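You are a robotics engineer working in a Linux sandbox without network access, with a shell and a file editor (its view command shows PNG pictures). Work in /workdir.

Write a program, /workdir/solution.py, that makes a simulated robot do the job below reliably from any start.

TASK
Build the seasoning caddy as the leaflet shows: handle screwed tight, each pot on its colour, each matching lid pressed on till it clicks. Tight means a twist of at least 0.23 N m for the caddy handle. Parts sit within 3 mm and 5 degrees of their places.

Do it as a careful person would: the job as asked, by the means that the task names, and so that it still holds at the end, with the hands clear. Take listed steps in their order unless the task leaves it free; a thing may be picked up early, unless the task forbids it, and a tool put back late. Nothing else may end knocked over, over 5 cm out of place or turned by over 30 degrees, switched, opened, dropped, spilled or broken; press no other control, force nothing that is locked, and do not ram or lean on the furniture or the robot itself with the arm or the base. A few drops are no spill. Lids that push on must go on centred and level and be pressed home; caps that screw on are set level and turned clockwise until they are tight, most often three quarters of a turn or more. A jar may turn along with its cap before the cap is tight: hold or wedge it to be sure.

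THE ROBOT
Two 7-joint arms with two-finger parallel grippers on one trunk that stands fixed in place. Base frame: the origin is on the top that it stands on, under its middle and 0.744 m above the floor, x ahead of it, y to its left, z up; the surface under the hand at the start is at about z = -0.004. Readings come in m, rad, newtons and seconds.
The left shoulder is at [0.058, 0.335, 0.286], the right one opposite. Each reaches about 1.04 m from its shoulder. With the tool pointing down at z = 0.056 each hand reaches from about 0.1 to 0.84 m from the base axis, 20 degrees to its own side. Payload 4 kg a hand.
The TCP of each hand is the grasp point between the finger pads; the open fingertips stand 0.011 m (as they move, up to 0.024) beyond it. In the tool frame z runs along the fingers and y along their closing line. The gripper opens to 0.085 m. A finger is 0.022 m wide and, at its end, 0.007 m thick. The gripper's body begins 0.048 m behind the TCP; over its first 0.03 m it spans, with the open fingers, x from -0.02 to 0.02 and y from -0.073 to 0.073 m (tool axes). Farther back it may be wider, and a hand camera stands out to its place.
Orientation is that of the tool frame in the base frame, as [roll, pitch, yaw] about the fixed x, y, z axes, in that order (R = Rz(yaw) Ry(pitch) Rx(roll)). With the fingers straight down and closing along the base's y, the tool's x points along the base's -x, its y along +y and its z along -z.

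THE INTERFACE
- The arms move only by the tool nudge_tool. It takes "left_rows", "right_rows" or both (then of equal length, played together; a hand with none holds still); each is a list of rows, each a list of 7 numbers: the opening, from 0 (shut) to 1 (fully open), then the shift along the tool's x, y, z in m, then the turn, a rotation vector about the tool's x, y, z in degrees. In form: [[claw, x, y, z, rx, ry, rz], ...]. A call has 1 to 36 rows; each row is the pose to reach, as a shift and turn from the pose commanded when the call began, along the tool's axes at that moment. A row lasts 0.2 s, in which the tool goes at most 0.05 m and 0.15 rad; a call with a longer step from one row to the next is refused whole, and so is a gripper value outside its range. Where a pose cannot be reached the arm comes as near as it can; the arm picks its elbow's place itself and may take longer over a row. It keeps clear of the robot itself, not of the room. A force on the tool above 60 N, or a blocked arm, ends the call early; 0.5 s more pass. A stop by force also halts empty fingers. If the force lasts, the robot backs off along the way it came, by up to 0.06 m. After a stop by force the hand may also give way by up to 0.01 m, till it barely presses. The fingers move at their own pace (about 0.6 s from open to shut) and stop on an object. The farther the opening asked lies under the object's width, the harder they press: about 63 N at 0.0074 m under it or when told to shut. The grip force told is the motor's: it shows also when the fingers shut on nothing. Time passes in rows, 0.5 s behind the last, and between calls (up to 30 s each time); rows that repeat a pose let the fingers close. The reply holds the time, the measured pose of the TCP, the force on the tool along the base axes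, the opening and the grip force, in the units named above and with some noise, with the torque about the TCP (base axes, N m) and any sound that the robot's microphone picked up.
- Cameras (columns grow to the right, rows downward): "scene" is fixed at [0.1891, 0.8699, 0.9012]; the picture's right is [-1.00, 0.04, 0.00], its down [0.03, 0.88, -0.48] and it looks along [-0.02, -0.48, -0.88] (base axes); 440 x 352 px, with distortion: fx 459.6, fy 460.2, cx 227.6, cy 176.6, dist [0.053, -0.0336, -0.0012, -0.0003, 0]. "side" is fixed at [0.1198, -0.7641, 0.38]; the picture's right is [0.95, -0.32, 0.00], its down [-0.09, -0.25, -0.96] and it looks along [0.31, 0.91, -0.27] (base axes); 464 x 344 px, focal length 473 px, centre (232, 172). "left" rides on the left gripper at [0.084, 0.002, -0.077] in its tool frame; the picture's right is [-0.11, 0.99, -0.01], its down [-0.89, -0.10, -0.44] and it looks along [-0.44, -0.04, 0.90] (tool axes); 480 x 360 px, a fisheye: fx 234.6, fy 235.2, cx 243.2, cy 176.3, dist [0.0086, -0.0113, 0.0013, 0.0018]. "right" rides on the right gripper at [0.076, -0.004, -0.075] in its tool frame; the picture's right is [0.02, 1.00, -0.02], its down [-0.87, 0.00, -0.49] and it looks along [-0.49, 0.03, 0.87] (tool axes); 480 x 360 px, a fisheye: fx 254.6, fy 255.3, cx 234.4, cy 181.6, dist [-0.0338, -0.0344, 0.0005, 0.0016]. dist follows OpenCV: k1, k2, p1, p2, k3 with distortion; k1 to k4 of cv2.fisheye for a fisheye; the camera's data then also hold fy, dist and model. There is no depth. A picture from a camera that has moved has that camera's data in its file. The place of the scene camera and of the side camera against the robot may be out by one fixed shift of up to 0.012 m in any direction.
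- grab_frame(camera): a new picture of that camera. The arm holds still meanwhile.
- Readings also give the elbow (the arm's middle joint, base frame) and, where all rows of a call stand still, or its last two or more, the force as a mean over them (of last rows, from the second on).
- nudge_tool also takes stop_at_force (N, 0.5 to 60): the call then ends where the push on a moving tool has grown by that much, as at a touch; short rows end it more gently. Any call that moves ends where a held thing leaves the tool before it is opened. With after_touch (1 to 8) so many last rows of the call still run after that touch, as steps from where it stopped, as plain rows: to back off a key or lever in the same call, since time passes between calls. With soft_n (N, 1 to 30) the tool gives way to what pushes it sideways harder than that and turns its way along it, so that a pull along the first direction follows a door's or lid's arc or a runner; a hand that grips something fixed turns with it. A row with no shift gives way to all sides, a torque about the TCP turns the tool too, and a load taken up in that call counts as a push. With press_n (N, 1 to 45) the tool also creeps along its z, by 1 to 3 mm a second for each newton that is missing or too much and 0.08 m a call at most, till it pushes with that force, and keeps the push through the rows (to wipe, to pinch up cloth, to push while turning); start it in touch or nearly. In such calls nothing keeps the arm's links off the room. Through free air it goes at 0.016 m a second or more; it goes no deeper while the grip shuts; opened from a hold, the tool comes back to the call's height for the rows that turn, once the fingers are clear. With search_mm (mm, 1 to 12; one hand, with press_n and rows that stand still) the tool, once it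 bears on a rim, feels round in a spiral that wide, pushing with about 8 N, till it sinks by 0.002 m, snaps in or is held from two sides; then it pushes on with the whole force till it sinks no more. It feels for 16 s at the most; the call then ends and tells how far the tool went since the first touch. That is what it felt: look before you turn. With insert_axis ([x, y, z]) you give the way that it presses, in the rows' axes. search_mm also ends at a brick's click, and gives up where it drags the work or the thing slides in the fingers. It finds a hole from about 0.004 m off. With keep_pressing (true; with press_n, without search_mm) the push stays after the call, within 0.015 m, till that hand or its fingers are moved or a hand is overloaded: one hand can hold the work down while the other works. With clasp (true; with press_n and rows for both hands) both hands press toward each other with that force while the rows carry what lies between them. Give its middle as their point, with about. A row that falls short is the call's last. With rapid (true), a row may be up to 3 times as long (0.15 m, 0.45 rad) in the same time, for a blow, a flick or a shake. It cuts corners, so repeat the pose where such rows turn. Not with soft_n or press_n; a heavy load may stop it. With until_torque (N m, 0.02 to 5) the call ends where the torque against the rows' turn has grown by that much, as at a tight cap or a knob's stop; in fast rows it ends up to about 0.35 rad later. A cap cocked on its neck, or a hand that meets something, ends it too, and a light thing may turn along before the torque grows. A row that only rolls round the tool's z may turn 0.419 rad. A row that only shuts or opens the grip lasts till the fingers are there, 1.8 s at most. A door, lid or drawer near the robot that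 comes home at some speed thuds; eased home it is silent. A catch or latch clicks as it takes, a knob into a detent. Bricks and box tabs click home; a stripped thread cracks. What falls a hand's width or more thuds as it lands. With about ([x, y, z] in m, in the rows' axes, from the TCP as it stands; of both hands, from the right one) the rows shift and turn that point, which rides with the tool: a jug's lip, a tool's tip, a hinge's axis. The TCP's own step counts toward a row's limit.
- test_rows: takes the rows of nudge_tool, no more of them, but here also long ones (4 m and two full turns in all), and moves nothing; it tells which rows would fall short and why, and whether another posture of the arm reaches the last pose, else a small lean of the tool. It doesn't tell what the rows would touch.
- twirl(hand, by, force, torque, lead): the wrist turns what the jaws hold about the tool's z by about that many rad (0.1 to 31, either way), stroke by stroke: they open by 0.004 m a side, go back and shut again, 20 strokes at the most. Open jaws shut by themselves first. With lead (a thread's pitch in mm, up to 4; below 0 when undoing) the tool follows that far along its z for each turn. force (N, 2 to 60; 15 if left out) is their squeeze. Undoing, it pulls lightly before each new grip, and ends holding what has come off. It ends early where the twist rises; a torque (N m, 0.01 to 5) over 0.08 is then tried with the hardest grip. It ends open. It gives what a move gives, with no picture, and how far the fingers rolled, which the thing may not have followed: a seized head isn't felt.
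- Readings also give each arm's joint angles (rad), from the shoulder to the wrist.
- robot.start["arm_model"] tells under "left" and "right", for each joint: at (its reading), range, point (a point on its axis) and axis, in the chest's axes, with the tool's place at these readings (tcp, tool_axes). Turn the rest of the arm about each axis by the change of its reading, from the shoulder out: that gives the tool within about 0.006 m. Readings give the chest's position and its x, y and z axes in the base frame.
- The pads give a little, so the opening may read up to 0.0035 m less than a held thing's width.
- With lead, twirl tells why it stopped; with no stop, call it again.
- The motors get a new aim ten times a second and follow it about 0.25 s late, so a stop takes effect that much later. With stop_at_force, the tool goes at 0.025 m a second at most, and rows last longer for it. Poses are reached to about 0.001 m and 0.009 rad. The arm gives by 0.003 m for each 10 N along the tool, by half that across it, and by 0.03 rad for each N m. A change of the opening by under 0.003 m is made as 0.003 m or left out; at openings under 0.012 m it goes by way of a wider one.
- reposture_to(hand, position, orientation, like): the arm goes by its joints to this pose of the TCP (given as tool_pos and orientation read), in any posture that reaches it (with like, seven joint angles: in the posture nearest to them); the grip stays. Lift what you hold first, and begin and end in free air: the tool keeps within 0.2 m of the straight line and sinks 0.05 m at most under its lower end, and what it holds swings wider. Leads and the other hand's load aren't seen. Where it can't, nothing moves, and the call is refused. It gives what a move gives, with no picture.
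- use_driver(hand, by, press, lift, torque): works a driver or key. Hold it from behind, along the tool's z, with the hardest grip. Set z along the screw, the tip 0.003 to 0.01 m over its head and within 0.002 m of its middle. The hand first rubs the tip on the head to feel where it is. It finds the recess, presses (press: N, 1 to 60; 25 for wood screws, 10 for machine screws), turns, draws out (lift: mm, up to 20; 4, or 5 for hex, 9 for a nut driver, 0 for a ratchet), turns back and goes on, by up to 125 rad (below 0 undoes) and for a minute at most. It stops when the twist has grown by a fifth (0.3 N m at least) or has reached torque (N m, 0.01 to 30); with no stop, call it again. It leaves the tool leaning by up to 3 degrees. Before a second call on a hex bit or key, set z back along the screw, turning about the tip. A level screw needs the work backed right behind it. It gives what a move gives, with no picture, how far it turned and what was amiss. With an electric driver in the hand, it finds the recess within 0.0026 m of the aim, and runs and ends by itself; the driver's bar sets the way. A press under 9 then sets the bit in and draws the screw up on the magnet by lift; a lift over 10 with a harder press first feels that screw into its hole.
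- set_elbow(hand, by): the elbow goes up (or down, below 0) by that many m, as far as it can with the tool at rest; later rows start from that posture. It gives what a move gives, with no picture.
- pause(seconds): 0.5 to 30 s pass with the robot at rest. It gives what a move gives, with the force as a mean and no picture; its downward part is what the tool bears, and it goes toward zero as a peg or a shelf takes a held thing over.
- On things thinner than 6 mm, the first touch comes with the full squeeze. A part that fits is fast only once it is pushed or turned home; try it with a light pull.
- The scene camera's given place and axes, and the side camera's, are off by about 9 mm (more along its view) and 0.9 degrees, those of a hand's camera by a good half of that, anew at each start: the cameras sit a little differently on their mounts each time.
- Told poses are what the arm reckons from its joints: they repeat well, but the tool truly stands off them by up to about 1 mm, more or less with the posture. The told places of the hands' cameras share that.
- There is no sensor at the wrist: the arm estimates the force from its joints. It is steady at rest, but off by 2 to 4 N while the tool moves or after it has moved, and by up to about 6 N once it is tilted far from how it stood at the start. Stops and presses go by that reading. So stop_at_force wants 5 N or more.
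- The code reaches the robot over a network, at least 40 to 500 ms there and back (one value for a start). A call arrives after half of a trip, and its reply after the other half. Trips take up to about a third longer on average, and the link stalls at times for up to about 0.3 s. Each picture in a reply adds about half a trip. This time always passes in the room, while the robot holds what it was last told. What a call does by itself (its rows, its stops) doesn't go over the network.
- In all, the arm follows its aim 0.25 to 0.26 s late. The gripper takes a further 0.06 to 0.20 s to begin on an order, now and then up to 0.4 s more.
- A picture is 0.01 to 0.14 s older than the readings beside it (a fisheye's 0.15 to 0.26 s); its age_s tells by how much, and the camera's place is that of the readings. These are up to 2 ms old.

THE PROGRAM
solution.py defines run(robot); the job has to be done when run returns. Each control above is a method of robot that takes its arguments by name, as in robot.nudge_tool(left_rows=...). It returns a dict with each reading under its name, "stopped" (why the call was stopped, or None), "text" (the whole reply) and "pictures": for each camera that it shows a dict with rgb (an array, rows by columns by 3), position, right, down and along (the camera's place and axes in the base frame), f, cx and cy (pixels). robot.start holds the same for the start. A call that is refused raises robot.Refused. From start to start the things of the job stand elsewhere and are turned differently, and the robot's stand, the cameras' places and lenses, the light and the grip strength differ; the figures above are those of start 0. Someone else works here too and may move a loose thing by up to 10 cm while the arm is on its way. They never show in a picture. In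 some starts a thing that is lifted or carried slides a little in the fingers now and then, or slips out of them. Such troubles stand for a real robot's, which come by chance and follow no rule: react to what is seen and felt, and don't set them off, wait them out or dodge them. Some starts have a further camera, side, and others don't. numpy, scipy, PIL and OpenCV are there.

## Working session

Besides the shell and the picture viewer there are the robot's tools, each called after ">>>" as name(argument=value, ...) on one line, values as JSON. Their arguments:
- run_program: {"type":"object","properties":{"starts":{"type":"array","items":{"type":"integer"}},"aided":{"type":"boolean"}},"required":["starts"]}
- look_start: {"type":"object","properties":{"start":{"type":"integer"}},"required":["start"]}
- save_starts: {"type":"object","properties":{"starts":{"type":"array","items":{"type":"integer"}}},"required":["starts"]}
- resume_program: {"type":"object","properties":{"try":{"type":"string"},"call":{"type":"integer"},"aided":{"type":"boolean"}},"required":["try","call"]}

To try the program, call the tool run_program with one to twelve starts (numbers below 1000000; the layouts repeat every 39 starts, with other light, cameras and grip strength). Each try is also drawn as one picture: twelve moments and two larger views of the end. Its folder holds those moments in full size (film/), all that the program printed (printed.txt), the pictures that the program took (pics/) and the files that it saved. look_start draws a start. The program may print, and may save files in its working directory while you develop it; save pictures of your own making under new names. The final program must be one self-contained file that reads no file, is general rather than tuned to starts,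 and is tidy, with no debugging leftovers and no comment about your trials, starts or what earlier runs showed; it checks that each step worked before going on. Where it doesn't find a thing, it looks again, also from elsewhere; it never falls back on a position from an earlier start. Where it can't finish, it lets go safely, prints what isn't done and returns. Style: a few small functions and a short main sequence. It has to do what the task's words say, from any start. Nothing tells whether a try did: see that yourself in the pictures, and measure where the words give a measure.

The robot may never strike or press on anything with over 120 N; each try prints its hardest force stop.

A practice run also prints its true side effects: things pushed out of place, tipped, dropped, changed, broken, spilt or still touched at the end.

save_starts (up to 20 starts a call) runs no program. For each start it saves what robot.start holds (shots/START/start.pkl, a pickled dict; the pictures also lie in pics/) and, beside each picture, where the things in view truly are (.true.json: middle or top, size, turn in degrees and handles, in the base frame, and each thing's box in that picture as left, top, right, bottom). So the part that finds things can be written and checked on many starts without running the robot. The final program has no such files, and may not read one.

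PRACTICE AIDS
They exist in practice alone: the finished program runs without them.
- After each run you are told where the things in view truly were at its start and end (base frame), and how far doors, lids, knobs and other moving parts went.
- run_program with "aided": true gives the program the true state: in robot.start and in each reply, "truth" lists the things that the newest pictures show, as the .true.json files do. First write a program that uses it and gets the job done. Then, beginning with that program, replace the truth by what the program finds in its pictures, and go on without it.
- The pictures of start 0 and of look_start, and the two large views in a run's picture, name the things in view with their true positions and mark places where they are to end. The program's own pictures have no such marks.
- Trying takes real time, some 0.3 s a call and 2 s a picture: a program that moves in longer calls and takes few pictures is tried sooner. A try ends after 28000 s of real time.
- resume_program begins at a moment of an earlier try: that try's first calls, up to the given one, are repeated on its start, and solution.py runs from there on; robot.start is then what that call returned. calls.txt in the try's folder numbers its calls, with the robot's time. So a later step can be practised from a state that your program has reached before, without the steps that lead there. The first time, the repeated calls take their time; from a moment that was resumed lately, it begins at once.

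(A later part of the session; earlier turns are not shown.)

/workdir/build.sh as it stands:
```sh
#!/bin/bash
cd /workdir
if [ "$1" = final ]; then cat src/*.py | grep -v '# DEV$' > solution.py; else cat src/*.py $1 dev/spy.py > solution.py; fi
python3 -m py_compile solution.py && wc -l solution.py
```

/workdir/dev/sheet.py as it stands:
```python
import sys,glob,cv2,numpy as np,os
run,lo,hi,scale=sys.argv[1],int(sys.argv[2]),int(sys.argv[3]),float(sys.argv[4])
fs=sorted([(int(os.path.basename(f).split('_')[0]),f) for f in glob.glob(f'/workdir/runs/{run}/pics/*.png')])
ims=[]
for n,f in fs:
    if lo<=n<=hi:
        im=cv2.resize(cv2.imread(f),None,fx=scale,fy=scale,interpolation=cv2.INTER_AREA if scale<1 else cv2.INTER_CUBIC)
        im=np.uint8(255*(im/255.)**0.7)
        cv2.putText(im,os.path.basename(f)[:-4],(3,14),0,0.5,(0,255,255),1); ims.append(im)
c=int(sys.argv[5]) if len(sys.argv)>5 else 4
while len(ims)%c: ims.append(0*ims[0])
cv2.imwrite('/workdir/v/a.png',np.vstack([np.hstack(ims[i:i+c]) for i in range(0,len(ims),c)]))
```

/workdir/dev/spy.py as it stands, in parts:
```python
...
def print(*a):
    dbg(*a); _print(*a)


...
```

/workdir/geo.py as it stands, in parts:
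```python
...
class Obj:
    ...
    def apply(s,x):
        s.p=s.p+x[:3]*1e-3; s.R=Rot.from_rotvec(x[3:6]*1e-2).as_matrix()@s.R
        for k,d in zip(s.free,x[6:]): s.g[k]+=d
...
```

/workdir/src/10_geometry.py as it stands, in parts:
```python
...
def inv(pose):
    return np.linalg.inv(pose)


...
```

View /workdir/v/a.png

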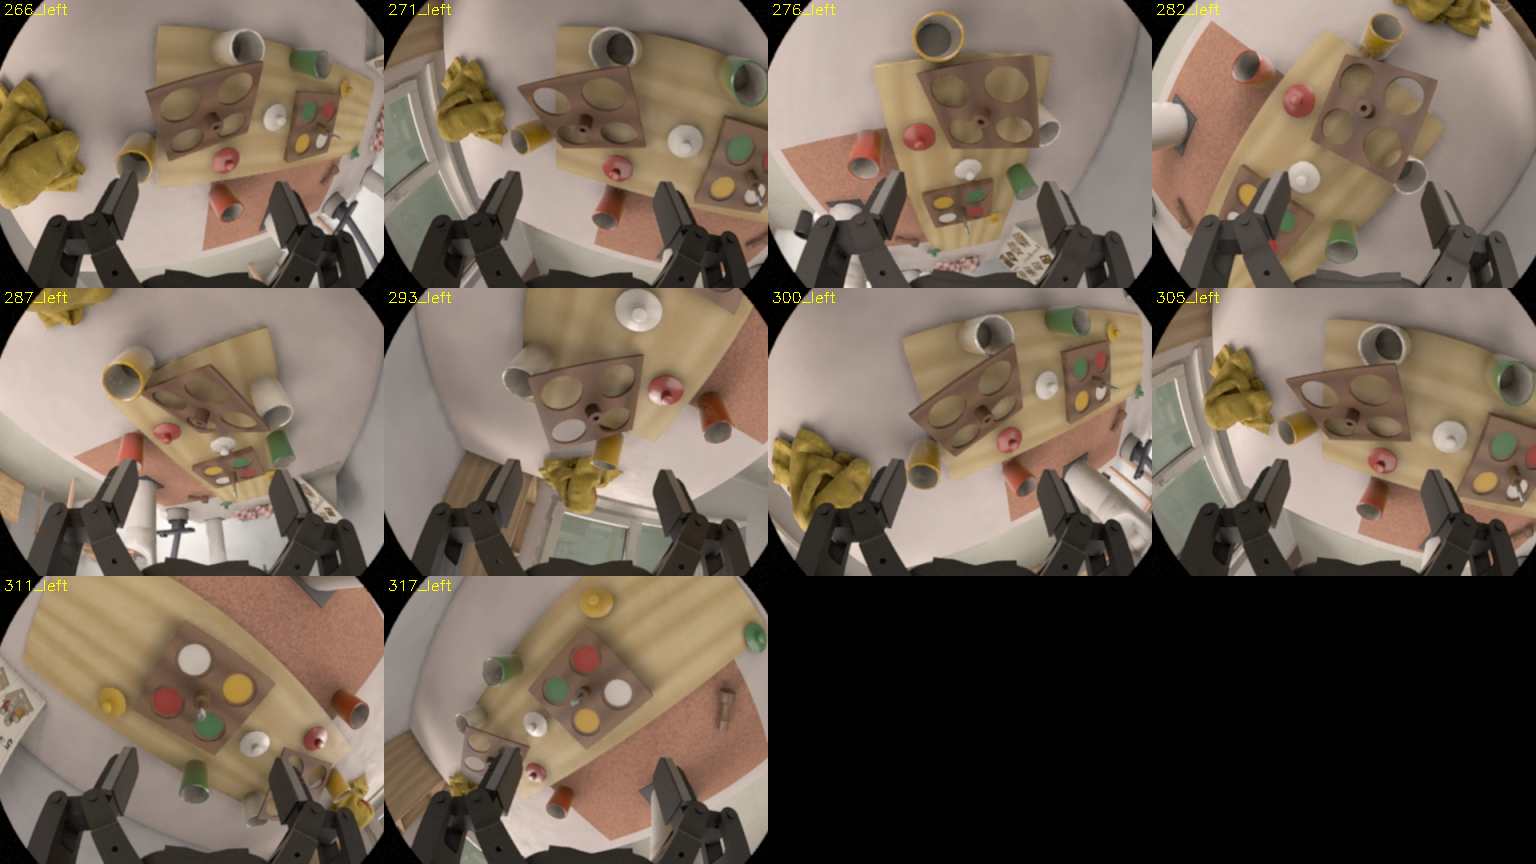

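```bash
cd /workdir && ls runs/025_start159/pics/*.png | sed 's/.*\///' | sort -n | awk -F_ '$1>400 && $1<640' | tr '\n' ' '; python3 dev/sheet.py 025_start159 425 500 0.7 4; ./build.sh
```

```text
402_right.png 405_right.png 410_right.png 414_right.png 423_left.png 430_left.png 437_left.png 442_left.png 447_left.png 452_left.png 458_left.png 465_left.png 480_left.png 485_left.png 491_left.png 496_left.png 500_left.png 503_left.png 507_left.png 512_left.png 516_left.png 519_left.png 523_left.png 526_left.png 533_right.png 539_right.png 544_right.png 549_right.png 553_right.png 556_right.png 559_right.png 562_right.png 566_right.png 570_right.png 574_right.png 578_right.png 586_left.png 591_left.png 596_left.png 601_left.png 607_left.png 617_left.png 621_left.png 631_left.png 636_left.png 1602 solution.py
```

View /workdir/v/a.png

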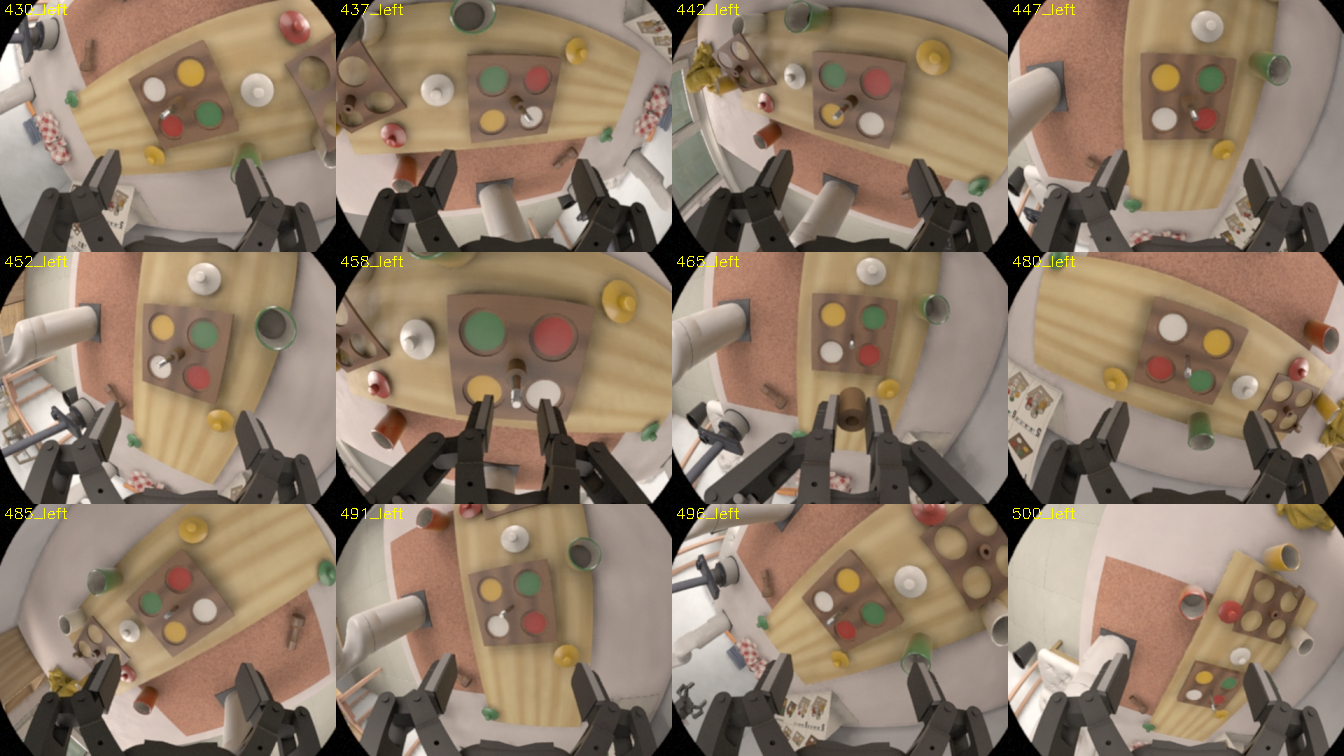

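>>> run_program(starts=[159])

```text
start 159: the program ran to its end; ended at 1783 s after 860 calls; force stops 0; side effects: none; picture: runs/026_start159/film.png
truly, at the start (base frame, m): caddy base middle [0.344, 0.323, 0.051], turned -87.0 degrees; wooden spacer middle [0.283, 0.147, 0.021], turned -101.0 degrees; four hole plate middle [0.407, 0.051, 0.02], turned -178.0 degrees; yellow seasoning pot middle [0.321, 0.692, 0.033], turned 27.0 degrees; white seasoning pot middle [0.475, 0.558, 0.039], turned -78.0 degrees; red seasoning pot middle [0.198, 0.537, 0.029], turned -172.0 degrees; green seasoning pot middle [0.478, 0.403, 0.039], turned -93.0 degrees; caddy handle middle [0.171, 0.145, 0.011], turned 60.0 degrees; yellow pot lid middle [0.445, 0.209, 0.022], turned 141.0 degrees; white pot lid middle [0.365, 0.447, 0.022], turned -177.0 degrees; red pot lid middle [0.285, 0.54, 0.022], turned -80.0 degrees; green pot lid middle [0.237, 0.016, 0.022], turned 165.0 degrees; caddy leaflet middle [0.631, -0.14, 0.126], turned -92.0 degrees; yellow t-shirt middle [0.344, 0.885, 0.028], its own corners (two of the hem, then the upper outer ends) [[0.348, 0.805, -0.002], [0.339, 0.878, -0.002], [0.442, 0.933, -0.002], [0.266, 0.83, -0.002]], the middle of its top edge [0.367, 0.968, 0.002], 21% lying open; bamboo board middle [0.368, 0.316, 0.002], turned -91.0 degrees; tea towel middle [0.326, -0.266, 0.017], its own corners [[0.361, -0.183, 0.007], [0.434, -0.312, 0.004], [0.303, -0.293, 0.045], [0.266, -0.16, -0.003]], 27% lying open
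truly, at the end (base frame, m): caddy base middle [0.347, 0.325, 0.051], turned -84.0 degrees; wooden spacer middle [0.348, 0.325, 0.039], turned -33.0 degrees; four hole plate middle [0.347, 0.325, 0.065], turned -84.0 degrees; yellow seasoning pot middle [0.306, 0.358, 0.054], turned -137.0 degrees; white seasoning pot middle [0.314, 0.283, 0.054], turned -72.0 degrees; red seasoning pot middle [0.389, 0.292, 0.054], turned 90.0 degrees; green seasoning pot middle [0.379, 0.365, 0.054], turned -33.0 degrees; caddy handle middle [0.347, 0.325, 0.116], turned -45.0 degrees; yellow pot lid middle [0.306, 0.358, 0.095], turned 40.0 degrees; white pot lid middle [0.314, 0.283, 0.095], turned 138.0 degrees; red pot lid middle [0.389, 0.292, 0.095], turned 104.0 degrees; green pot lid middle [0.379, 0.365, 0.095], turned -162.0 degrees; bamboo board middle [0.37, 0.316, 0.002], turned -91.0 degrees
The spacer: it has been moved.
The caddy is built.
real 1805 cpu 89 MB 276
```

```bash
cd /workdir && cat > solution.py <<'E'
def run(robot):
    print(robot.start["text"][:900])
    r = robot.grab_frame(camera="left")
    r2 = robot.grab_frame(camera="scene")
    for t in r.get("truth", []):
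        if any(k in str(t) for k in ("plate", "base", "spacer")): print(t)
E
sed -n '/approach plate/,/SEAT plate/p' runs/026_start159/dbg.txt | cut -c1-40,85-260 | head -60
```

```text
* approach plate pic41 [0.4075 0.0504 0.
   #206 nudge l 1 t455 p[0.4074, 0.0507,, -1.23] F[-0.1, 0.7, 2.1] T[-0.19, -0.07, 0.05] w0.0336 g0.1  
   #207 nudge l 15 t458 p[0.4077, 0.0507 -1.23] F[-2.2, 1.2, 1.1] T[-0.29, -0.45, -0.01] w0.0336 g0.0 {'stop_at_force': 8} 
   #208 nudge l 1 t460 p[0.4079, 0.0505,-1.23] F[-2.0, 1.2, 1.4] T[-0.29, -0.41, 0.0] w0.0206 g30.3  
   #209 nudge l 6 t462 p[0.4075, 0.0505,-1.23] F[0.1, 0.9, -1.4] T[-0.23, -0.11, -0.05] w0.0199 g27.8  
   #210 nudge l 5 t463 p[0.4075, 0.0504,, -1.22] F[-0.8, -0.1, -2.3] T[0.0, -0.26, -0.02] w0.0199 g27.4  
   #211 repos l 0 t466 p[0.3861, 0.2112,14, -1.69] F[-0.8, 0.1, -1.4] T[-0.04, -0.35, 0.04] w0.0199 g27.4  
   #212 repos l 0 t468 p[0.3448, 0.3228,-2.16] F[1.4, -1.1, -0.1] T[0.09, 0.1, -0.02] w0.0199 g27.2  
   #213 nudge l 1 t469 p[0.3448, 0.323, .16] F[1.3, -0.9, 0.0] T[0.05, 0.08, -0.02] w0.0199 g27.3  
   #214 pic 42 left
* in hand plate pic42 [0.3454 0.3232 0.2] [-0.4 -0.1 -6.4]
* caddy base pic42 [0.3452 0.3231 0.0508
   #215 nudge l 2 t470 p[0.3448, 0.323, 2.05] F[1.0, 0.7, -1.9] T[-0.17, 0.08, 0.05] w0.0199 g27.7  
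   #216 nudge l 4 t476 p[0.3444, 0.323, , -1.98] F[0.0, -0.8, 0.4] T[0.05, -0.15, 0.07] w0.0199 g27.2 {'stop_at_force': 20} 
   #217 nudge l 1 t477 p[0.3445, 0.3229,, -1.98] F[-0.2, -0.8, 0.2] T[0.05, -0.18, 0.07] w0.0199 g27.0  
   #218 pic 43 left
* in hand plate pic43 [0.345  0.3234 0.1[ 0.1 -0.1 -0. ]
* caddy base pic43 [0.3452 0.323  0.0508
   #219 nudge l 1 t478 p[0.3445, 0.3229,7, -1.98] F[-0.1, -0.8, 0.2] T[0.04, -0.17, 0.07] w0.0199 g27.3  
   #220 nudge l 1 t479 p[0.3445, 0.3229,7, -1.98] F[-0.2, -0.6, 0.3] T[0.02, -0.19, 0.08] w0.0199 g27.3 {'stop_at_force': 20} 
   #221 nudge l 32 t483 p[0.3439, 0.32275, -1.94] F[-0.6, 1.7, 1.2] T[-0.31, -0.12, 0.05] w0.0199 g27.6 {'stop_at_force': 8} ["stopped in row 18 (left hand): the force on the tool changed by as much as was asked; the
LOWER [-0.8  0.1 26.8]
   #222 nudge l 10 t486 p[0.3442, 0.32275, -1.94] F[-2.0, 1.1, 11.5] T[-0.19, 0.01, 0.05] w0.0199 g27.8 {'press_n': 12, 'insert_axis': [-0.001, 0.0036, 1.0]} 
   #223 nudge l 1 t487 p[0.3442, 0.3227,, -1.94] F[0.5, 0.7, 0.3] T[-0.21, 0.06, 0.05] w0.0199 g27.6  
   #224 nudge l 17 t488 p[0.3443, 0.32275, -1.94] F[0.3, 1.3, 0.6] T[-0.28, -0.02, 0.03] w0.0199 g27.5 {'stop_at_force': 8} ["stopped in row 3 (left hand): the force on the tool changed by as much as was asked; the c
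LOWER [-0.3  0.1 26.7]
   #225 nudge l 10 t492 p[0.343, 0.324, , -1.93] F[1.2, 0.6, -0.1] T[-0.23, 0.05, 0.01] w0.0199 g27.6 {'press_n': 12, 'insert_axis': [-0.001, 0.0016, 1.0], 'search_mm': 6} ['the left tool went since the first touch: 
   #226 nudge l 14 t493 p[0.343, 0.3239,2, -1.93] F[0.1, 1.4, -1.3] T[-0.37, -0.13, -0.01] w0.0199 g27.3 {'stop_at_force': 8} ["stopped in row 3 (left hand): the force on the tool changed by as much as was asked; the
LOWER [-1.5  1.3 21.3]
   #227 nudge l 10 t496 p[0.343, 0.3238,44, -1.9] F[-1.9, 1.8, 12.2] T[-0.25, 0.05, 0.0] w0.0199 g26.9 {'press_n': 12, 'insert_axis': [0.002, -0.0016, 1.0]} 
   #228 nudge l 2 t497 p[0.3427, 0.324, 5, -1.9] F[-0.5, 0.4, -0.5] T[-0.03, -0.12, -0.06] w0.0199 g27.6  
   #229 nudge l 5 t498 p[0.3436, 0.3241,44, -1.9] F[-0.4, 1.4, 0.1] T[-0.21, -0.17, 0.06] w0.0199 g27.0 {'stop_at_force': 8} ["stopped in row 4 (left hand): the force on the tool changed by as much as was asked; the 
LOWER [-0.9  1.5  2. ]
   #230 nudge l 1 t500 p[0.3436, 0.3241,44, -1.9] F[-0.5, 1.4, -0.2] T[-0.24, -0.16, 0.03] w0.0325 g0.0  
   #231 nudge l 4 t501 p[0.3426, 0.3242,56, -1.93] F[-0.9, 2.3, -1.3] T[-0.4, -0.23, -0.06] w0.0325 g0.0  
   #232 nudge l 4 t502 p[0.343, 0.324, 02.05] F[-0.8, 1.5, -1.5] T[-0.2, -0.27, -0.01] w0.0325 g0.0  
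   #233 nudge l 1 t503 p[0.3431, 0.3241,2, -2.05] F[0.0, 1.4, -2.1] T[-0.19, -0.18, 0.04] w0.0325 g0.1  
   #234 repos l 0 t506 p[0.2976, 0.3072,, -2.57] F[2.4, 1.7, -0.7] T[-0.27, 0.19, -0.03] w0.0325 g0.0  
   #235 nudge l 2 t507 p[0.2976, 0.3066,82, -2.73] F[-0.2, 2.2, -1.2] T[-0.41, -0.14, -0.02] w0.0325 g0.0  
   #236 nudge l 1 t508 p[0.2975, 0.3065,82, -2.73] F[-0.1, 2.1, -1.5] T[-0.38, -0.12, -0.01] w0.0851 g0.1  
   #237 pic 44 left
   #238 nudge l 2 t509 p[0.2968, 0.3068,.02, -2.57] F[-0.1, 1.2, -1.7] T[-0.17, -0.17, -0.18] w0.0851 g0.1  
   #239 repos l 0 t512 p[0.3846, 0.3805,.39, -1.83] F[-1.6, -0.5, 0.9] T[0.09, -0.48, 0.09] w0.0851 g0.1  
   #240 nudge l 2 t513 p[0.3852, 0.3802,, -1.79] F[1.7, 0.2, -1.6] T[-0.05, 0.03, 0.03] w0.0851 g0.1  
   #241 nudge l 1 t514 p[0.385, 0.3802, , -1.79] F[1.3, -1.1, -1.3] T[0.15, 0.0, -0.01] w0.0851 g0.1  
   #242 pic 45 left
* caddy base pic45 [0.3445 0.3231 0.0507
* SEAT plate pic45 [0.3449 0.3229 0.0652
```

>>> resume_program(try="runs/025_start159", call=200, aided=true)

```text
start 159: the program ran to its end; ended at 488 s after 2 calls; force stops 0; side effects: cd plate is still touched; picture: runs/027_start159/film.png
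truly, at the start (base frame, m): caddy base middle [0.344, 0.323, 0.051], turned -87.0 degrees; wooden spacer middle [0.283, 0.147, 0.021], turned -101.0 degrees; four hole plate middle [0.407, 0.051, 0.02], turned -178.0 degrees; yellow seasoning pot middle [0.321, 0.692, 0.033], turned 27.0 degrees; white seasoning pot middle [0.475, 0.558, 0.039], turned -78.0 degrees; red seasoning pot middle [0.198, 0.537, 0.029], turned -172.0 degrees; green seasoning pot middle [0.478, 0.403, 0.039], turned -93.0 degrees; caddy handle middle [0.171, 0.145, 0.011], turned 60.0 degrees; yellow pot lid middle [0.445, 0.209, 0.022], turned 141.0 degrees; white pot lid middle [0.365, 0.447, 0.022], turned -177.0 degrees; red pot lid middle [0.285, 0.54, 0.022], turned -80.0 degrees; green pot lid middle [0.237, 0.016, 0.022], turned 165.0 degrees; caddy leaflet middle [0.631, -0.14, 0.126], turned -92.0 degrees; yellow t-shirt middle [0.344, 0.885, 0.028], its own corners (two of the hem, then the upper outer ends) [[0.348, 0.805, -0.002], [0.339, 0.878, -0.002], [0.442, 0.933, -0.002], [0.266, 0.83, -0.002]], the middle of its top edge [0.367, 0.968, 0.002], 21% lying open; bamboo board middle [0.368, 0.316, 0.002], turned -91.0 degrees; tea towel middle [0.326, -0.266, 0.017], its own corners [[0.361, -0.183, 0.007], [0.434, -0.312, 0.004], [0.303, -0.293, 0.045], [0.266, -0.16, -0.003]], 27% lying open
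truly, at the end (base frame, m): caddy base middle [0.344, 0.323, 0.051], turned -87.0 degrees; wooden spacer middle [0.344, 0.324, 0.039], turned -4.0 degrees; four hole plate middle [0.345, 0.323, 0.09], turned -177.0 degrees; yellow seasoning pot middle [0.322, 0.692, 0.033], turned 27.0 degrees; white seasoning pot middle [0.475, 0.558, 0.039], turned -78.0 degrees; red seasoning pot middle [0.198, 0.537, 0.029], turned -172.0 degrees; green seasoning pot middle [0.478, 0.403, 0.039], turned -93.0 degrees; caddy handle middle [0.171, 0.145, 0.011], turned 60.0 degrees; yellow pot lid middle [0.445, 0.209, 0.022], turned 141.0 degrees; white pot lid middle [0.365, 0.447, 0.022], turned -177.0 degrees; red pot lid middle [0.285, 0.54, 0.022], turned -80.0 degrees; green pot lid middle [0.237, 0.016, 0.022], turned 165.0 degrees; bamboo board middle [0.368, 0.316, 0.002], turned -91.0 degrees; tea towel middle [0.326, -0.266, 0.017], its own corners [[0.361, -0.183, 0.007], [0.434, -0.312, 0.004], [0.303, -0.293, 0.045], [0.266, -0.16, -0.003]], 27% lying open
time_s: 487.8
left_tool_pos: [0.3447, 0.3235, 0.1091]
left_orientation: [-3.136, 0.007, -1.914]
left_contact_force: [2.0, -0.6, 1.8]
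left_ft_torque: [0.02, 0.1, 0.1]
left_gripper_width: 0.0199
left_grasp_force: 58.3
left_joint angles: [0.019, 0.293, -0.005, 2.309, 0.012, 0.532, 1.88]
left_elbow: [0.182, 0.333, 0.689]
right_tool_pos: [0.2564, -0.4037, 0.3256]
right_orientation: [-3.138, 0.0, -1.93]
right_contact_force: [-0.8, -0.1, -1.4]
right_ft_torque: [0.1, -0.05, 0.04]
right_gripper_width: 0.0851
right_grasp_force: 0.0
right_joint angles: [-0.361, -0.241, 0.002, 2.002, 0.002, 1.377, -1.567]
right_elbow: [-0.0361, -0.3001, 0.694]
left joints allow a turn about the tool's z of: [2.793, -6.283]
chest position: [0.0, -0.0001, 0.2858]
chest axes: [[1.0, 0.0, 0.0], [0.0, 1.0, 0.0], [0.0, 0.0, 1.0]]
stopped in row 18 (left hand): the force on the tool changed by as much as was asked; the com
{'name': 'caddy base', 'centre': [0.344, 0.323, 0.051], 'size': [0.155, 0.155, 0.087], 'yaw': -87.0, 'tilt': 0, 'foot_top_z': [0.007, 0.094]}
{'name': 'wooden spacer', 'centre': [0.344, 0.324, 0.039], 'size': [0.022, 0.022, 0.027], 'yaw': -4.0, 'tilt': 0, 'foot_top_z': [0.026, 0.053]}
{'name': 'four hole plate', 'centre': [0.345, 0.323, 0.09], 'size': [0.147, 0.147, 0.025], 'yaw': -177.0, 'tilt': 0, 'foot_top_z': [0.077, 0.103]}
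```

```bash
cd /workdir && for d in runs/02[0-46]_start*; do [ -f $d/dbg.txt ] && awk -v d=${d#runs/} '/^\* approach/{n=$3} /^LOWER/&&(n=="plate"||n=="spacer"){gsub(/LOWER|\[|\]/,""); s[n]=s[n]" "$3} END{ if (split(s["plate"],a," ")>1 || split(s["spacer"],b," ")>1) print d,"spacer",s["spacer"],"| plate",s["plate"]}' $d/dbg.txt; done; ls -d runs/02[0-46]_start* | wc -l; grep -A0 '#225 ' runs/026_start159/dbg.txt | cut -c150-700
```

```text
020_start78 spacer  52.8 0.7 | plate  26.2 26.2 1.
020_start79 spacer  47.9 47.9 1.2 | plate  1.4
020_start80 spacer  47.6 47.6 0.9 | plate  1.2
020_start82 spacer  47.2 47.2 -0.3 | plate  18.1 0.3
020_start83 spacer  48.7 -0. | plate  1.2
020_start84 spacer  2.8 | plate  39.1 -1.2
020_start85 spacer  49.9 49.9 -1.2 | plate  40.1 -0.5
021_start88 spacer  0.3 | plate  27. 27.1 2.3
021_start89 spacer  53.7 0.1 | plate  26.1 0.4
021_start91 spacer  52.8 52.8 1. | plate  1.8
021_start92 spacer  48.1 0.6 | plate  19.2 18.9 1.
021_start93 spacer  0.7 | plate  23. 0.9
021_start94 spacer  47.8 0.6 | plate  0.7
021_start95 spacer  48.3 0.2 | plate  1.2
021_start97 spacer  49. 0.4 | plate  0.3
022_start100 spacer  49. 48.7 -1.2 | plate  0.9
022_start101 spacer  46.8 0.5 | plate  1.1
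022_start102 spacer  69.1 4.6 2.6 | plate  -0.6
022_start103 spacer  54.5 54.5 0.3 | plate  0.7
022_start106 spacer  0.2 | plate  17.6 -0.1
022_start93 spacer  0.2 | plate  23.3 1.1
022_start98 spacer  52.6 1. | plate  20.5 1.1
023_start107 spacer  51.8 -0.5 | plate  1.1
023_start108 spacer  0.3 | plate  25.8 25.7 0.5
023_start109 spacer  48. 40.8 0. | plate  23.4 1.
023_start110 spacer  47.1 0.2 | plate  23.6 1.4
023_start111 spacer  68.6 1.1 | plate  1.1
023_start112 spacer  52.1 0.4 | plate  1.3
023_start114 spacer  49.4 49.4 0.7 | plate  0.1
023_start115 spacer  -0.7 | plate  25.8 25.8 -0.4
024_start111 spacer  0.3 | plate  20.8 20.8 1.4
024_start113 spacer  53. 52.8 0.1 | plate  1.
024_start125 spacer  49.3 47.9 0.3 | plate  1.5
024_start138 spacer  46.8 -0.3 | plate  23. 18.6 0.6
024_start141 spacer  66. 2.8 | plate  1.6
024_start148 spacer  0. | plate  23.8 1.3
024_start150 spacer  0.8 | plate  25.5 20.8 1.
024_start151 spacer  50.5 50.3 -1.6 | plate  24.8 24.4 -0.3
026_start159 spacer  0.1 | plate  26.8 26.7 21.3 2.
51
ress_n': 12, 'insert_axis': [-0.001, 0.0016, 1.0], 'search_mm': 6} ['the left tool went since the first touch: [-0.0014, 0.0011, -0.0052]', 'stopped in row 10 (left hand): it sank and bears again, or is held from two sides; the commanded pose is now the measured one']
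```

```bash
cd /workdir && cat > solution.py <<'E'
import numpy as np
def run(robot):
    c = (0.0213 - 0.010) / 0.085
    def go(tag, rows, **k):
        r = robot.nudge_tool(left_rows=[[c] + list(x) for x in rows], **k)
        print(tag, np.round(np.array(r["left_tool_pos"]) * 1000, 1), r["left_contact_force"], r["left_ft_torque"], r["left_grasp_force"], (r["stopped"] or "")[:60])
        return r
    still = [[0] * 6] * 10
    for n in (12, 20, 30, 40):
        r = go(f"press {n}", still, press_n=n)
        if r["left_tool_pos"][2] < 0.095:
            break
E
```

```text
(no output)
```

>>> resume_program(try="runs/025_start159", call=208)

```text
start 159: the program ran to its end; ended at 511 s after 3 calls; force stops 0; side effects: cd plate is still touched; picture: runs/028_start159/film.png
truly, at the start (base frame, m): caddy base middle [0.344, 0.323, 0.051], turned -87.0 degrees; wooden spacer middle [0.283, 0.147, 0.021], turned -101.0 degrees; four hole plate middle [0.407, 0.051, 0.02], turned -178.0 degrees; yellow seasoning pot middle [0.321, 0.692, 0.033], turned 27.0 degrees; white seasoning pot middle [0.475, 0.558, 0.039], turned -78.0 degrees; red seasoning pot middle [0.198, 0.537, 0.029], turned -172.0 degrees; green seasoning pot middle [0.478, 0.403, 0.039], turned -93.0 degrees; caddy handle middle [0.171, 0.145, 0.011], turned 60.0 degrees; yellow pot lid middle [0.445, 0.209, 0.022], turned 141.0 degrees; white pot lid middle [0.365, 0.447, 0.022], turned -177.0 degrees; red pot lid middle [0.285, 0.54, 0.022], turned -80.0 degrees; green pot lid middle [0.237, 0.016, 0.022], turned 165.0 degrees; caddy leaflet middle [0.631, -0.14, 0.126], turned -92.0 degrees; yellow t-shirt middle [0.344, 0.885, 0.028], its own corners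 (two of the hem, then the upper outer ends) [[0.348, 0.805, -0.002], [0.339, 0.878, -0.002], [0.442, 0.933, -0.002], [0.266, 0.83, -0.002]], the middle of its top edge [0.367, 0.968, 0.002], 21% lying open; bamboo board middle [0.368, 0.316, 0.002], turned -91.0 degrees; tea towel middle [0.326, -0.266, 0.017], its own corners [[0.361, -0.183, 0.007], [0.434, -0.312, 0.004], [0.303, -0.293, 0.045], [0.266, -0.16, -0.003]], 27% lying open
truly, at the end (base frame, m): caddy base middle [0.346, 0.321, 0.051], turned -87.0 degrees; wooden spacer middle [0.347, 0.321, 0.039], turned -4.0 degrees; four hole plate middle [0.347, 0.32, 0.065], turned -177.0 degrees; yellow seasoning pot middle [0.322, 0.692, 0.033], turned 27.0 degrees; white seasoning pot middle [0.475, 0.558, 0.039], turned -78.0 degrees; red seasoning pot middle [0.198, 0.537, 0.029], turned -172.0 degrees; green seasoning pot middle [0.478, 0.403, 0.039], turned -93.0 degrees; caddy handle middle [0.171, 0.145, 0.011], turned 60.0 degrees; yellow pot lid middle [0.445, 0.209, 0.022], turned 141.0 degrees; white pot lid middle [0.365, 0.447, 0.022], turned -177.0 degrees; red pot lid middle [0.285, 0.54, 0.022], turned -80.0 degrees; green pot lid middle [0.237, 0.016, 0.022], turned 165.0 degrees; bamboo board middle [0.368, 0.316, 0.002], turned -91.0 degrees; tea towel middle [0.326, -0.266, 0.017], its own corners [[0.361, -0.183, 0.007], [0.434, -0.312, 0.004], [0.303, -0.293, 0.045], [0.266, -0.16, -0.003]], 27% lying open
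press 12 [346.9 320.2 103.8] [-2.2, 2.1, 13.6] [-0.27, -0.06, 0.09] 58.4 
press 20 [347.2 320.2 101.6] [2.1, 0.8, -0.3] [-0.18, 0.01, 0.15] 58.0 
press 30 [347.2 320.5  84.2] [-6.8, 2.2, 28.9] [-0.32, -0.17, -0.01] 57.9
```

>>> resume_program(try="runs/025_start159", call=200)

```text
start 159: the program ran to its end; ended at 498 s after 4 calls; force stops 0; side effects: cd plate is still touched; picture: runs/029_start159/film.png
truly, at the start (base frame, m): caddy base middle [0.344, 0.323, 0.051], turned -87.0 degrees; wooden spacer middle [0.283, 0.147, 0.021], turned -101.0 degrees; four hole plate middle [0.407, 0.051, 0.02], turned -178.0 degrees; yellow seasoning pot middle [0.321, 0.692, 0.033], turned 27.0 degrees; white seasoning pot middle [0.475, 0.558, 0.039], turned -78.0 degrees; red seasoning pot middle [0.198, 0.537, 0.029], turned -172.0 degrees; green seasoning pot middle [0.478, 0.403, 0.039], turned -93.0 degrees; caddy handle middle [0.171, 0.145, 0.011], turned 60.0 degrees; yellow pot lid middle [0.445, 0.209, 0.022], turned 141.0 degrees; white pot lid middle [0.365, 0.447, 0.022], turned -177.0 degrees; red pot lid middle [0.285, 0.54, 0.022], turned -80.0 degrees; green pot lid middle [0.237, 0.016, 0.022], turned 165.0 degrees; caddy leaflet middle [0.631, -0.14, 0.126], turned -92.0 degrees; yellow t-shirt middle [0.344, 0.885, 0.028], its own corners (two of the hem, then the upper outer ends) [[0.348, 0.805, -0.002], [0.339, 0.878, -0.002], [0.442, 0.933, -0.002], [0.266, 0.83, -0.002]], the middle of its top edge [0.367, 0.968, 0.002], 21% lying open; bamboo board middle [0.368, 0.316, 0.002], turned -91.0 degrees; tea towel middle [0.326, -0.266, 0.017], its own corners [[0.361, -0.183, 0.007], [0.434, -0.312, 0.004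], [0.303, -0.293, 0.045], [0.266, -0.16, -0.003]], 27% lying open
truly, at the end (base frame, m): caddy base middle [0.344, 0.323, 0.051], turned -87.0 degrees; wooden spacer middle [0.344, 0.324, 0.039], turned -4.0 degrees; four hole plate middle [0.345, 0.323, 0.09], turned -177.0 degrees; yellow seasoning pot middle [0.322, 0.692, 0.033], turned 27.0 degrees; white seasoning pot middle [0.475, 0.558, 0.039], turned -78.0 degrees; red seasoning pot middle [0.198, 0.537, 0.029], turned -172.0 degrees; green seasoning pot middle [0.478, 0.403, 0.039], turned -93.0 degrees; caddy handle middle [0.171, 0.145, 0.011], turned 60.0 degrees; yellow pot lid middle [0.445, 0.209, 0.022], turned 141.0 degrees; white pot lid middle [0.365, 0.447, 0.022], turned -177.0 degrees; red pot lid middle [0.285, 0.54, 0.022], turned -80.0 degrees; green pot lid middle [0.237, 0.016, 0.022], turned 165.0 degrees; bamboo board middle [0.368, 0.316, 0.002], turned -91.0 degrees; tea towel middle [0.326, -0.266, 0.017], its own corners [[0.361, -0.183, 0.007], [0.434, -0.312, 0.004], [0.303, -0.293, 0.045], [0.266, -0.16, -0.003]], 27% lying open
press 12 [344.8 323.5 109.1] [0.4, -0.4, 9.6] [0.03, 0.18, 0.1] 58.4 
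press 20 [344.9 323.5 109.1] [-1.3, -0.2, 17.7] [0.03, 0.24, 0.11] 58.2 
press 30 [345.  323.5 109. ] [-2.5, -1.4, 28.1] [-0.04, 0.32, 0.12] 58.8 
press 40 [345.5 323.9 106.9] [-8.6, 0.7, 40.9] [-0.01, -0.05, 0.07] 58.5
```

```bash
cd /workdir && cat dev/spy.py | sed -n 1,150p; ls *.py dev/*.py
```

```text
import functools


# ================================================================ development only
import pickle as _pickle, time as _time
LOG, TRUTH, _print = [], {}, print
_DBG, _PKL = open("dbg.txt", "w", 1), open("log.pkl", "wb")


def dbg(*a):
    _DBG.write(" ".join(str(x) for x in a) + "\n")


def print(*a):
    dbg(*a); _print(*a)


np.set_printoptions(precision=4, suppress=True, linewidth=200)


def true_name(part):
    return {"base": "caddy base", "spacer": "wooden spacer", "plate": "four hole plate", "handle": "caddy handle"}.get(
        part.name, part.name.replace(" pot", " seasoning pot").replace(" lid", " pot lid"))


def note(part, what, *a):
    t = TRUTH.get(true_name(part))
    err = f"ERR{((part.middle() - t['centre']) * 1e3).round(1)} tt{t['tilt']}" + (f" dyaw{wrap(heading(part.pose[:3, 0]) - t['yaw'], 90):.1f}" if part.shape.slab else "") if t else ""
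    dbg(f"* {what} {part.name} pic{len(LOG) - 1} {part.middle().round(4)} tilt{part.tilt():.1f}", err, *[f"{np.ravel(x)[0]:.2g}" if np.size(x) == 1 and not isinstance(x, str) else x for x in a])
    if LOG and BENCH:
        _pickle.dump((what, part.name, snapshot(BENCH[0])), _PKL)


def snapshot(b):
    return dict(poses={p.name: p.pose for p in b.parts}, size=b.base.size, wells=b.wells, caddy=[p.name for p in b.caddy],
                mount={a.name: a.mount_error for a in b.arms}, palette={a.name: a.palette for a in b.arms})


BENCH, _init = [], Bench.__init__


def _bench_init(self, robot):
    _init(self, robot); BENCH[:] = [self]


Bench.__init__ = _bench_init


class Spy:
    def __init__(s, robot):
        s.r, s.start, s.Refused, s.n, s.last = robot, robot.start, robot.Refused, 0, robot.start
        s.note(robot.start)

    def note(s, r):
        for t in r.get("truth") or []:
            TRUTH[t["name"]] = t

    def __getattr__(s, name):
        def call(**k):
            s.n += 1
            try:
                r = getattr(s.r, name)(**k)
            except s.Refused as e:
                dbg(f"   #{s.n} {name} REFUSED {e}")
                raise
            s.note(r)
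            h = k.get("hand") or k.get("camera") or ("left" if "left_rows" in k else "right")
            if name == "grab_frame":
                q = r if h + "_tool_pos" in r else s.last
                LOG.append(0)
                _pickle.dump(dict(tag=str(s.n), hand=h, pic=r["pictures"][h], truth=r.get("truth"), p=q.get(h + "_tool_pos"),
                                o=q.get(h + "_orientation"), w=q.get(h + "_gripper_width")), _PKL)
                dbg(f"   #{s.n} pic {len(LOG) - 1} {h}")
            elif h + "_tool_pos" in r:
                s.last = r
                extra = [l[:150] for l in r["text"].split("\n") if not l.startswith(("left_", "right_", "chest", "time_s", "left joints", "right joints"))]
                opts = {a: b for a, b in k.items() if not a.endswith("rows") and a not in ("hand", "position", "orientation", "like")}
                dbg(f"   #{s.n} {name[:5]} {h[0]} {len(k.get(h + '_rows', []))} t{r['time_s']:.0f} p{r[h + '_tool_pos']} q{np.round(r[h + '_joint angles'], 2).tolist()}"
                      f" F{r[h + '_contact_force']} T{r[h + '_ft_torque']} w{r[h + '_gripper_width']} g{r[h + '_grasp_force']}", opts or "", extra or "")
            return r
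        return call


_run = run


def run(robot):
    t0, c0 = _time.time(), _time.process_time()
    try:
        _run(Spy(robot))
    finally:
        import resource
        print("real", round(_time.time() - t0), "cpu", round(_time.process_time() - c0), "MB", resource.getrusage(0).ru_maxrss // 1000)
        _PKL.close()


def yaws():
    return [(TRUTH[n]["centre"][:2] if n == "caddy base" else TRUTH[n]["centre"][2], TRUTH[n]["yaw"]) for n in ("caddy base", "four hole plate", "caddy handle") if n in TRUTH]


def stroke_note(arm, handle, start, turned, tight):
    if TRUTH and turned < 150:
        arm.look()
    dbg("STROKE", turned, tight, (origin(arm.pose - start) * 1e3).round(1), yaws() if turned < 150 else "")
    if TRUTH and tight and int(handle.size * 1e8) % 2:
        probe(arm, handle)


def probe(arm, handle):
    centre, out = origin(BENCH[0].base.pose), []
    def step(**k):
        r = arm.call("nudge_tool", **{arm.name + "_rows": [[arm.opening / FULL_OPENING, 0, 0, 0, 0, 0, a] for a in (1, 2, 3, 3, 3)]}, **k)
        out.append(r[arm.name + "_ft_torque"][2])
    if angle(axis_of(arm.pose), -Z) > 3:
        return
    arm.squeeze(handle, 0.012)
    y0 = TRUTH["caddy base"]["yaw"]
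    for i in range(3):
        step(press_n=30, keep_pressing=True)
        arm.robot.grab_frame(camera=arm.name)
        out.append((round(wrap(TRUTH["caddy base"]["yaw"] - y0)), round(wrap(TRUTH["caddy handle"]["yaw"] - TRUTH["caddy base"]["yaw"]))))
        if abs(out[-1][0]) > 7:
            break
    arm.aim = arm.pose
    arm.grip(handle.width() + SLACK)
    out.append("free")
    for i in range(3):
        step()
    dbg("PROBE", *out)
    arm.aim = arm.pose
dev/clumsy.py
dev/collect.py
dev/ed.py
dev/exp.py
dev/off.py
dev/sheet.py
dev/spy.py
dev/unused.py
g1.py
g2.py
g3.py
geo.py
k1.py
lib0.py
mont.py
show.py
solution.py
t1.py
t10.py
t11.py
t12.py
t13.py
t14.py
t15.py
t16.py
t17.py
t18.py
t19.py
t2.py
t20.py
t21.py
t22.py
t23.py
t24.py
t25.py
t26.py
t27.py
t28.py
t3.py
t4.py
t5.py
t6.py
t7.py
t8.py
t9.py
tr.py
```

```bash
cd /workdir && cat > solution.py <<'E'
import numpy as np
from scipy.spatial.transform import Rotation as R
def run(robot):
    c = (0.0213 - 0.010) / 0.085
    st = {"r": robot.start}
    def go(rows, **k):
        st["r"] = robot.nudge_tool(left_rows=[[c] + [float(v) for v in x] for x in rows], **k)
        return st["r"]
    pos = lambda: np.array(st["r"]["left_tool_pos"])
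    def by(d, n, turn=0, **k):
        d = R.from_euler("xyz", st["r"]["left_orientation"]).inv().apply(d)
        return go([list(d * (i + 1) / n) + [0, 0, turn * (i + 1) / n] for i in range(n)], **k)
    p0 = pos()
    def back(off=(0, 0)):
        by([0, 0, p0[2] + 0.003 - pos()[2]], 6)
        for _ in range(2):
            by(p0 + [off[0] / 1e3, off[1] / 1e3, 0.003] - pos(), 2)
    def down():
        by([0, 0, 0.087 - pos()[2]], 12, stop_at_force=8)
        return np.round((pos() - p0) * 1e3, 1)
    go([[0, 0, 0, 0, 0, a] for a in (0, 0, 3, 6, 3, 0, -3, -6, -3, 0)], press_n=12)
    print("twist", np.round((pos() - p0) * 1e3, 1))
    by([0, 0, 0.004], 2); print(" then", down())
    for off in [(0, 0), (0, 0), (.4, 0), (-.4, 0), (0, .4), (0, -.4), (0, 0), (.8, 0), (-.8, 0), (0, .8), (0, -.8), (0, 0), (1.5, 0), (0.7, 0), (0, 0), (-1.5, 0), (-0.7, 0), (0, 0)]:
        back(off)
        print(off, down())
E
```

```text
(no output)
```

>>> resume_program(try="runs/025_start159", call=200)

```text
start 159: the program ran to its end; ended at 595 s after 75 calls; force stops 0; side effects: cd plate is still touched; picture: runs/030_start159/film.png
truly, at the start (base frame, m): caddy base middle [0.344, 0.323, 0.051], turned -87.0 degrees; wooden spacer middle [0.283, 0.147, 0.021], turned -101.0 degrees; four hole plate middle [0.407, 0.051, 0.02], turned -178.0 degrees; yellow seasoning pot middle [0.321, 0.692, 0.033], turned 27.0 degrees; white seasoning pot middle [0.475, 0.558, 0.039], turned -78.0 degrees; red seasoning pot middle [0.198, 0.537, 0.029], turned -172.0 degrees; green seasoning pot middle [0.478, 0.403, 0.039], turned -93.0 degrees; caddy handle middle [0.171, 0.145, 0.011], turned 60.0 degrees; yellow pot lid middle [0.445, 0.209, 0.022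], turned 141.0 degrees; white pot lid middle [0.365, 0.447, 0.022], turned -177.0 degrees; red pot lid middle [0.285, 0.54, 0.022], turned -80.0 degrees; green pot lid middle [0.237, 0.016, 0.022], turned 165.0 degrees; caddy leaflet middle [0.631, -0.14, 0.126], turned -92.0 degrees; yellow t-shirt middle [0.344, 0.885, 0.028], its own corners (two of the hem, then the upper outer ends) [[0.348, 0.805, -0.002], [0.339, 0.878, -0.002], [0.442, 0.933, -0.002], [0.266, 0.83, -0.002]], the middle of its top edge [0.367, 0.968, 0.002], 21% lying open; bamboo board middle [0.368, 0.316, 0.002], turned -91.0 degrees; tea towel middle [0.326, -0.266, 0.017], its own corners [[0.361, -0.183, 0.007], [0.434, -0.312, 0.004], [0.303, -0.293, 0.045], [0.266, -0.16, -0.003]], 27% lying open
truly, at the end (base frame, m): caddy base middle [0.344, 0.323, 0.051], turned -87.0 degrees; wooden spacer middle [0.344, 0.323, 0.039], turned -4.0 degrees; four hole plate middle [0.345, 0.323, 0.09], turned -177.0 degrees; yellow seasoning pot middle [0.322, 0.692, 0.033], turned 27.0 degrees; white seasoning pot middle [0.475, 0.558, 0.039], turned -78.0 degrees; red seasoning pot middle [0.198, 0.537, 0.029], turned -172.0 degrees; green seasoning pot middle [0.478, 0.403, 0.039], turned -93.0 degrees; caddy handle middle [0.171, 0.145, 0.011], turned 60.0 degrees; yellow pot lid middle [0.445, 0.209, 0.022], turned 141.0 degrees; white pot lid middle [0.365, 0.447, 0.022], turned -177.0 degrees; red pot lid middle [0.285, 0.54, 0.022], turned -80.0 degrees; green pot lid middle [0.237, 0.016, 0.022], turned 165.0 degrees; bamboo board middle [0.368, 0.316, 0.002], turned -91.0 degrees; tea towel middle [0.326, -0.266, 0.017], its own corners [[0.361, -0.183, 0.007], [0.434, -0.312, 0.004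], [0.303, -0.293, 0.045], [0.266, -0.16, -0.003]], 27% lying open
twist [0.2 0.1 0. ]
 then [ 0.2 -0.1  0. ]
(0, 0) [-0.2  0.   0.1]
(0, 0) [ 0.1 -0.6  0. ]
(0.4, 0) [0.6 0.3 0.1]
(-0.4, 0) [ -0.1   0.5 -22.6]
(0, 0.4) [0.6 0.4 0. ]
(0, -0.4) [ 0.4 -0.6  0.2]
(0, 0) [0.4 0.2 0.1]
(0.8, 0) [ 0.9 -0.3  0. ]
(-0.8, 0) [ -0.2   0.  -21.8]
(0, 0.8) [ 0.4  1.  -0.1]
(0, -0.8) [ 0.4 -0.5 -0.1]
(0, 0) [-0.7 -0.2 -5.2]
(1.5, 0) [2.1 0.5 0. ]
(0.7, 0) [ 1.1 -0.3 -0.5]
(0, 0) [ 0.5  0.1 -0.2]
(-1.5, 0) [ -1.6  -0.3 -22.4]
(-0.7, 0) [-0.2 -0.1 -0.2]
(0, 0) [0.6 0.3 0. ]
```

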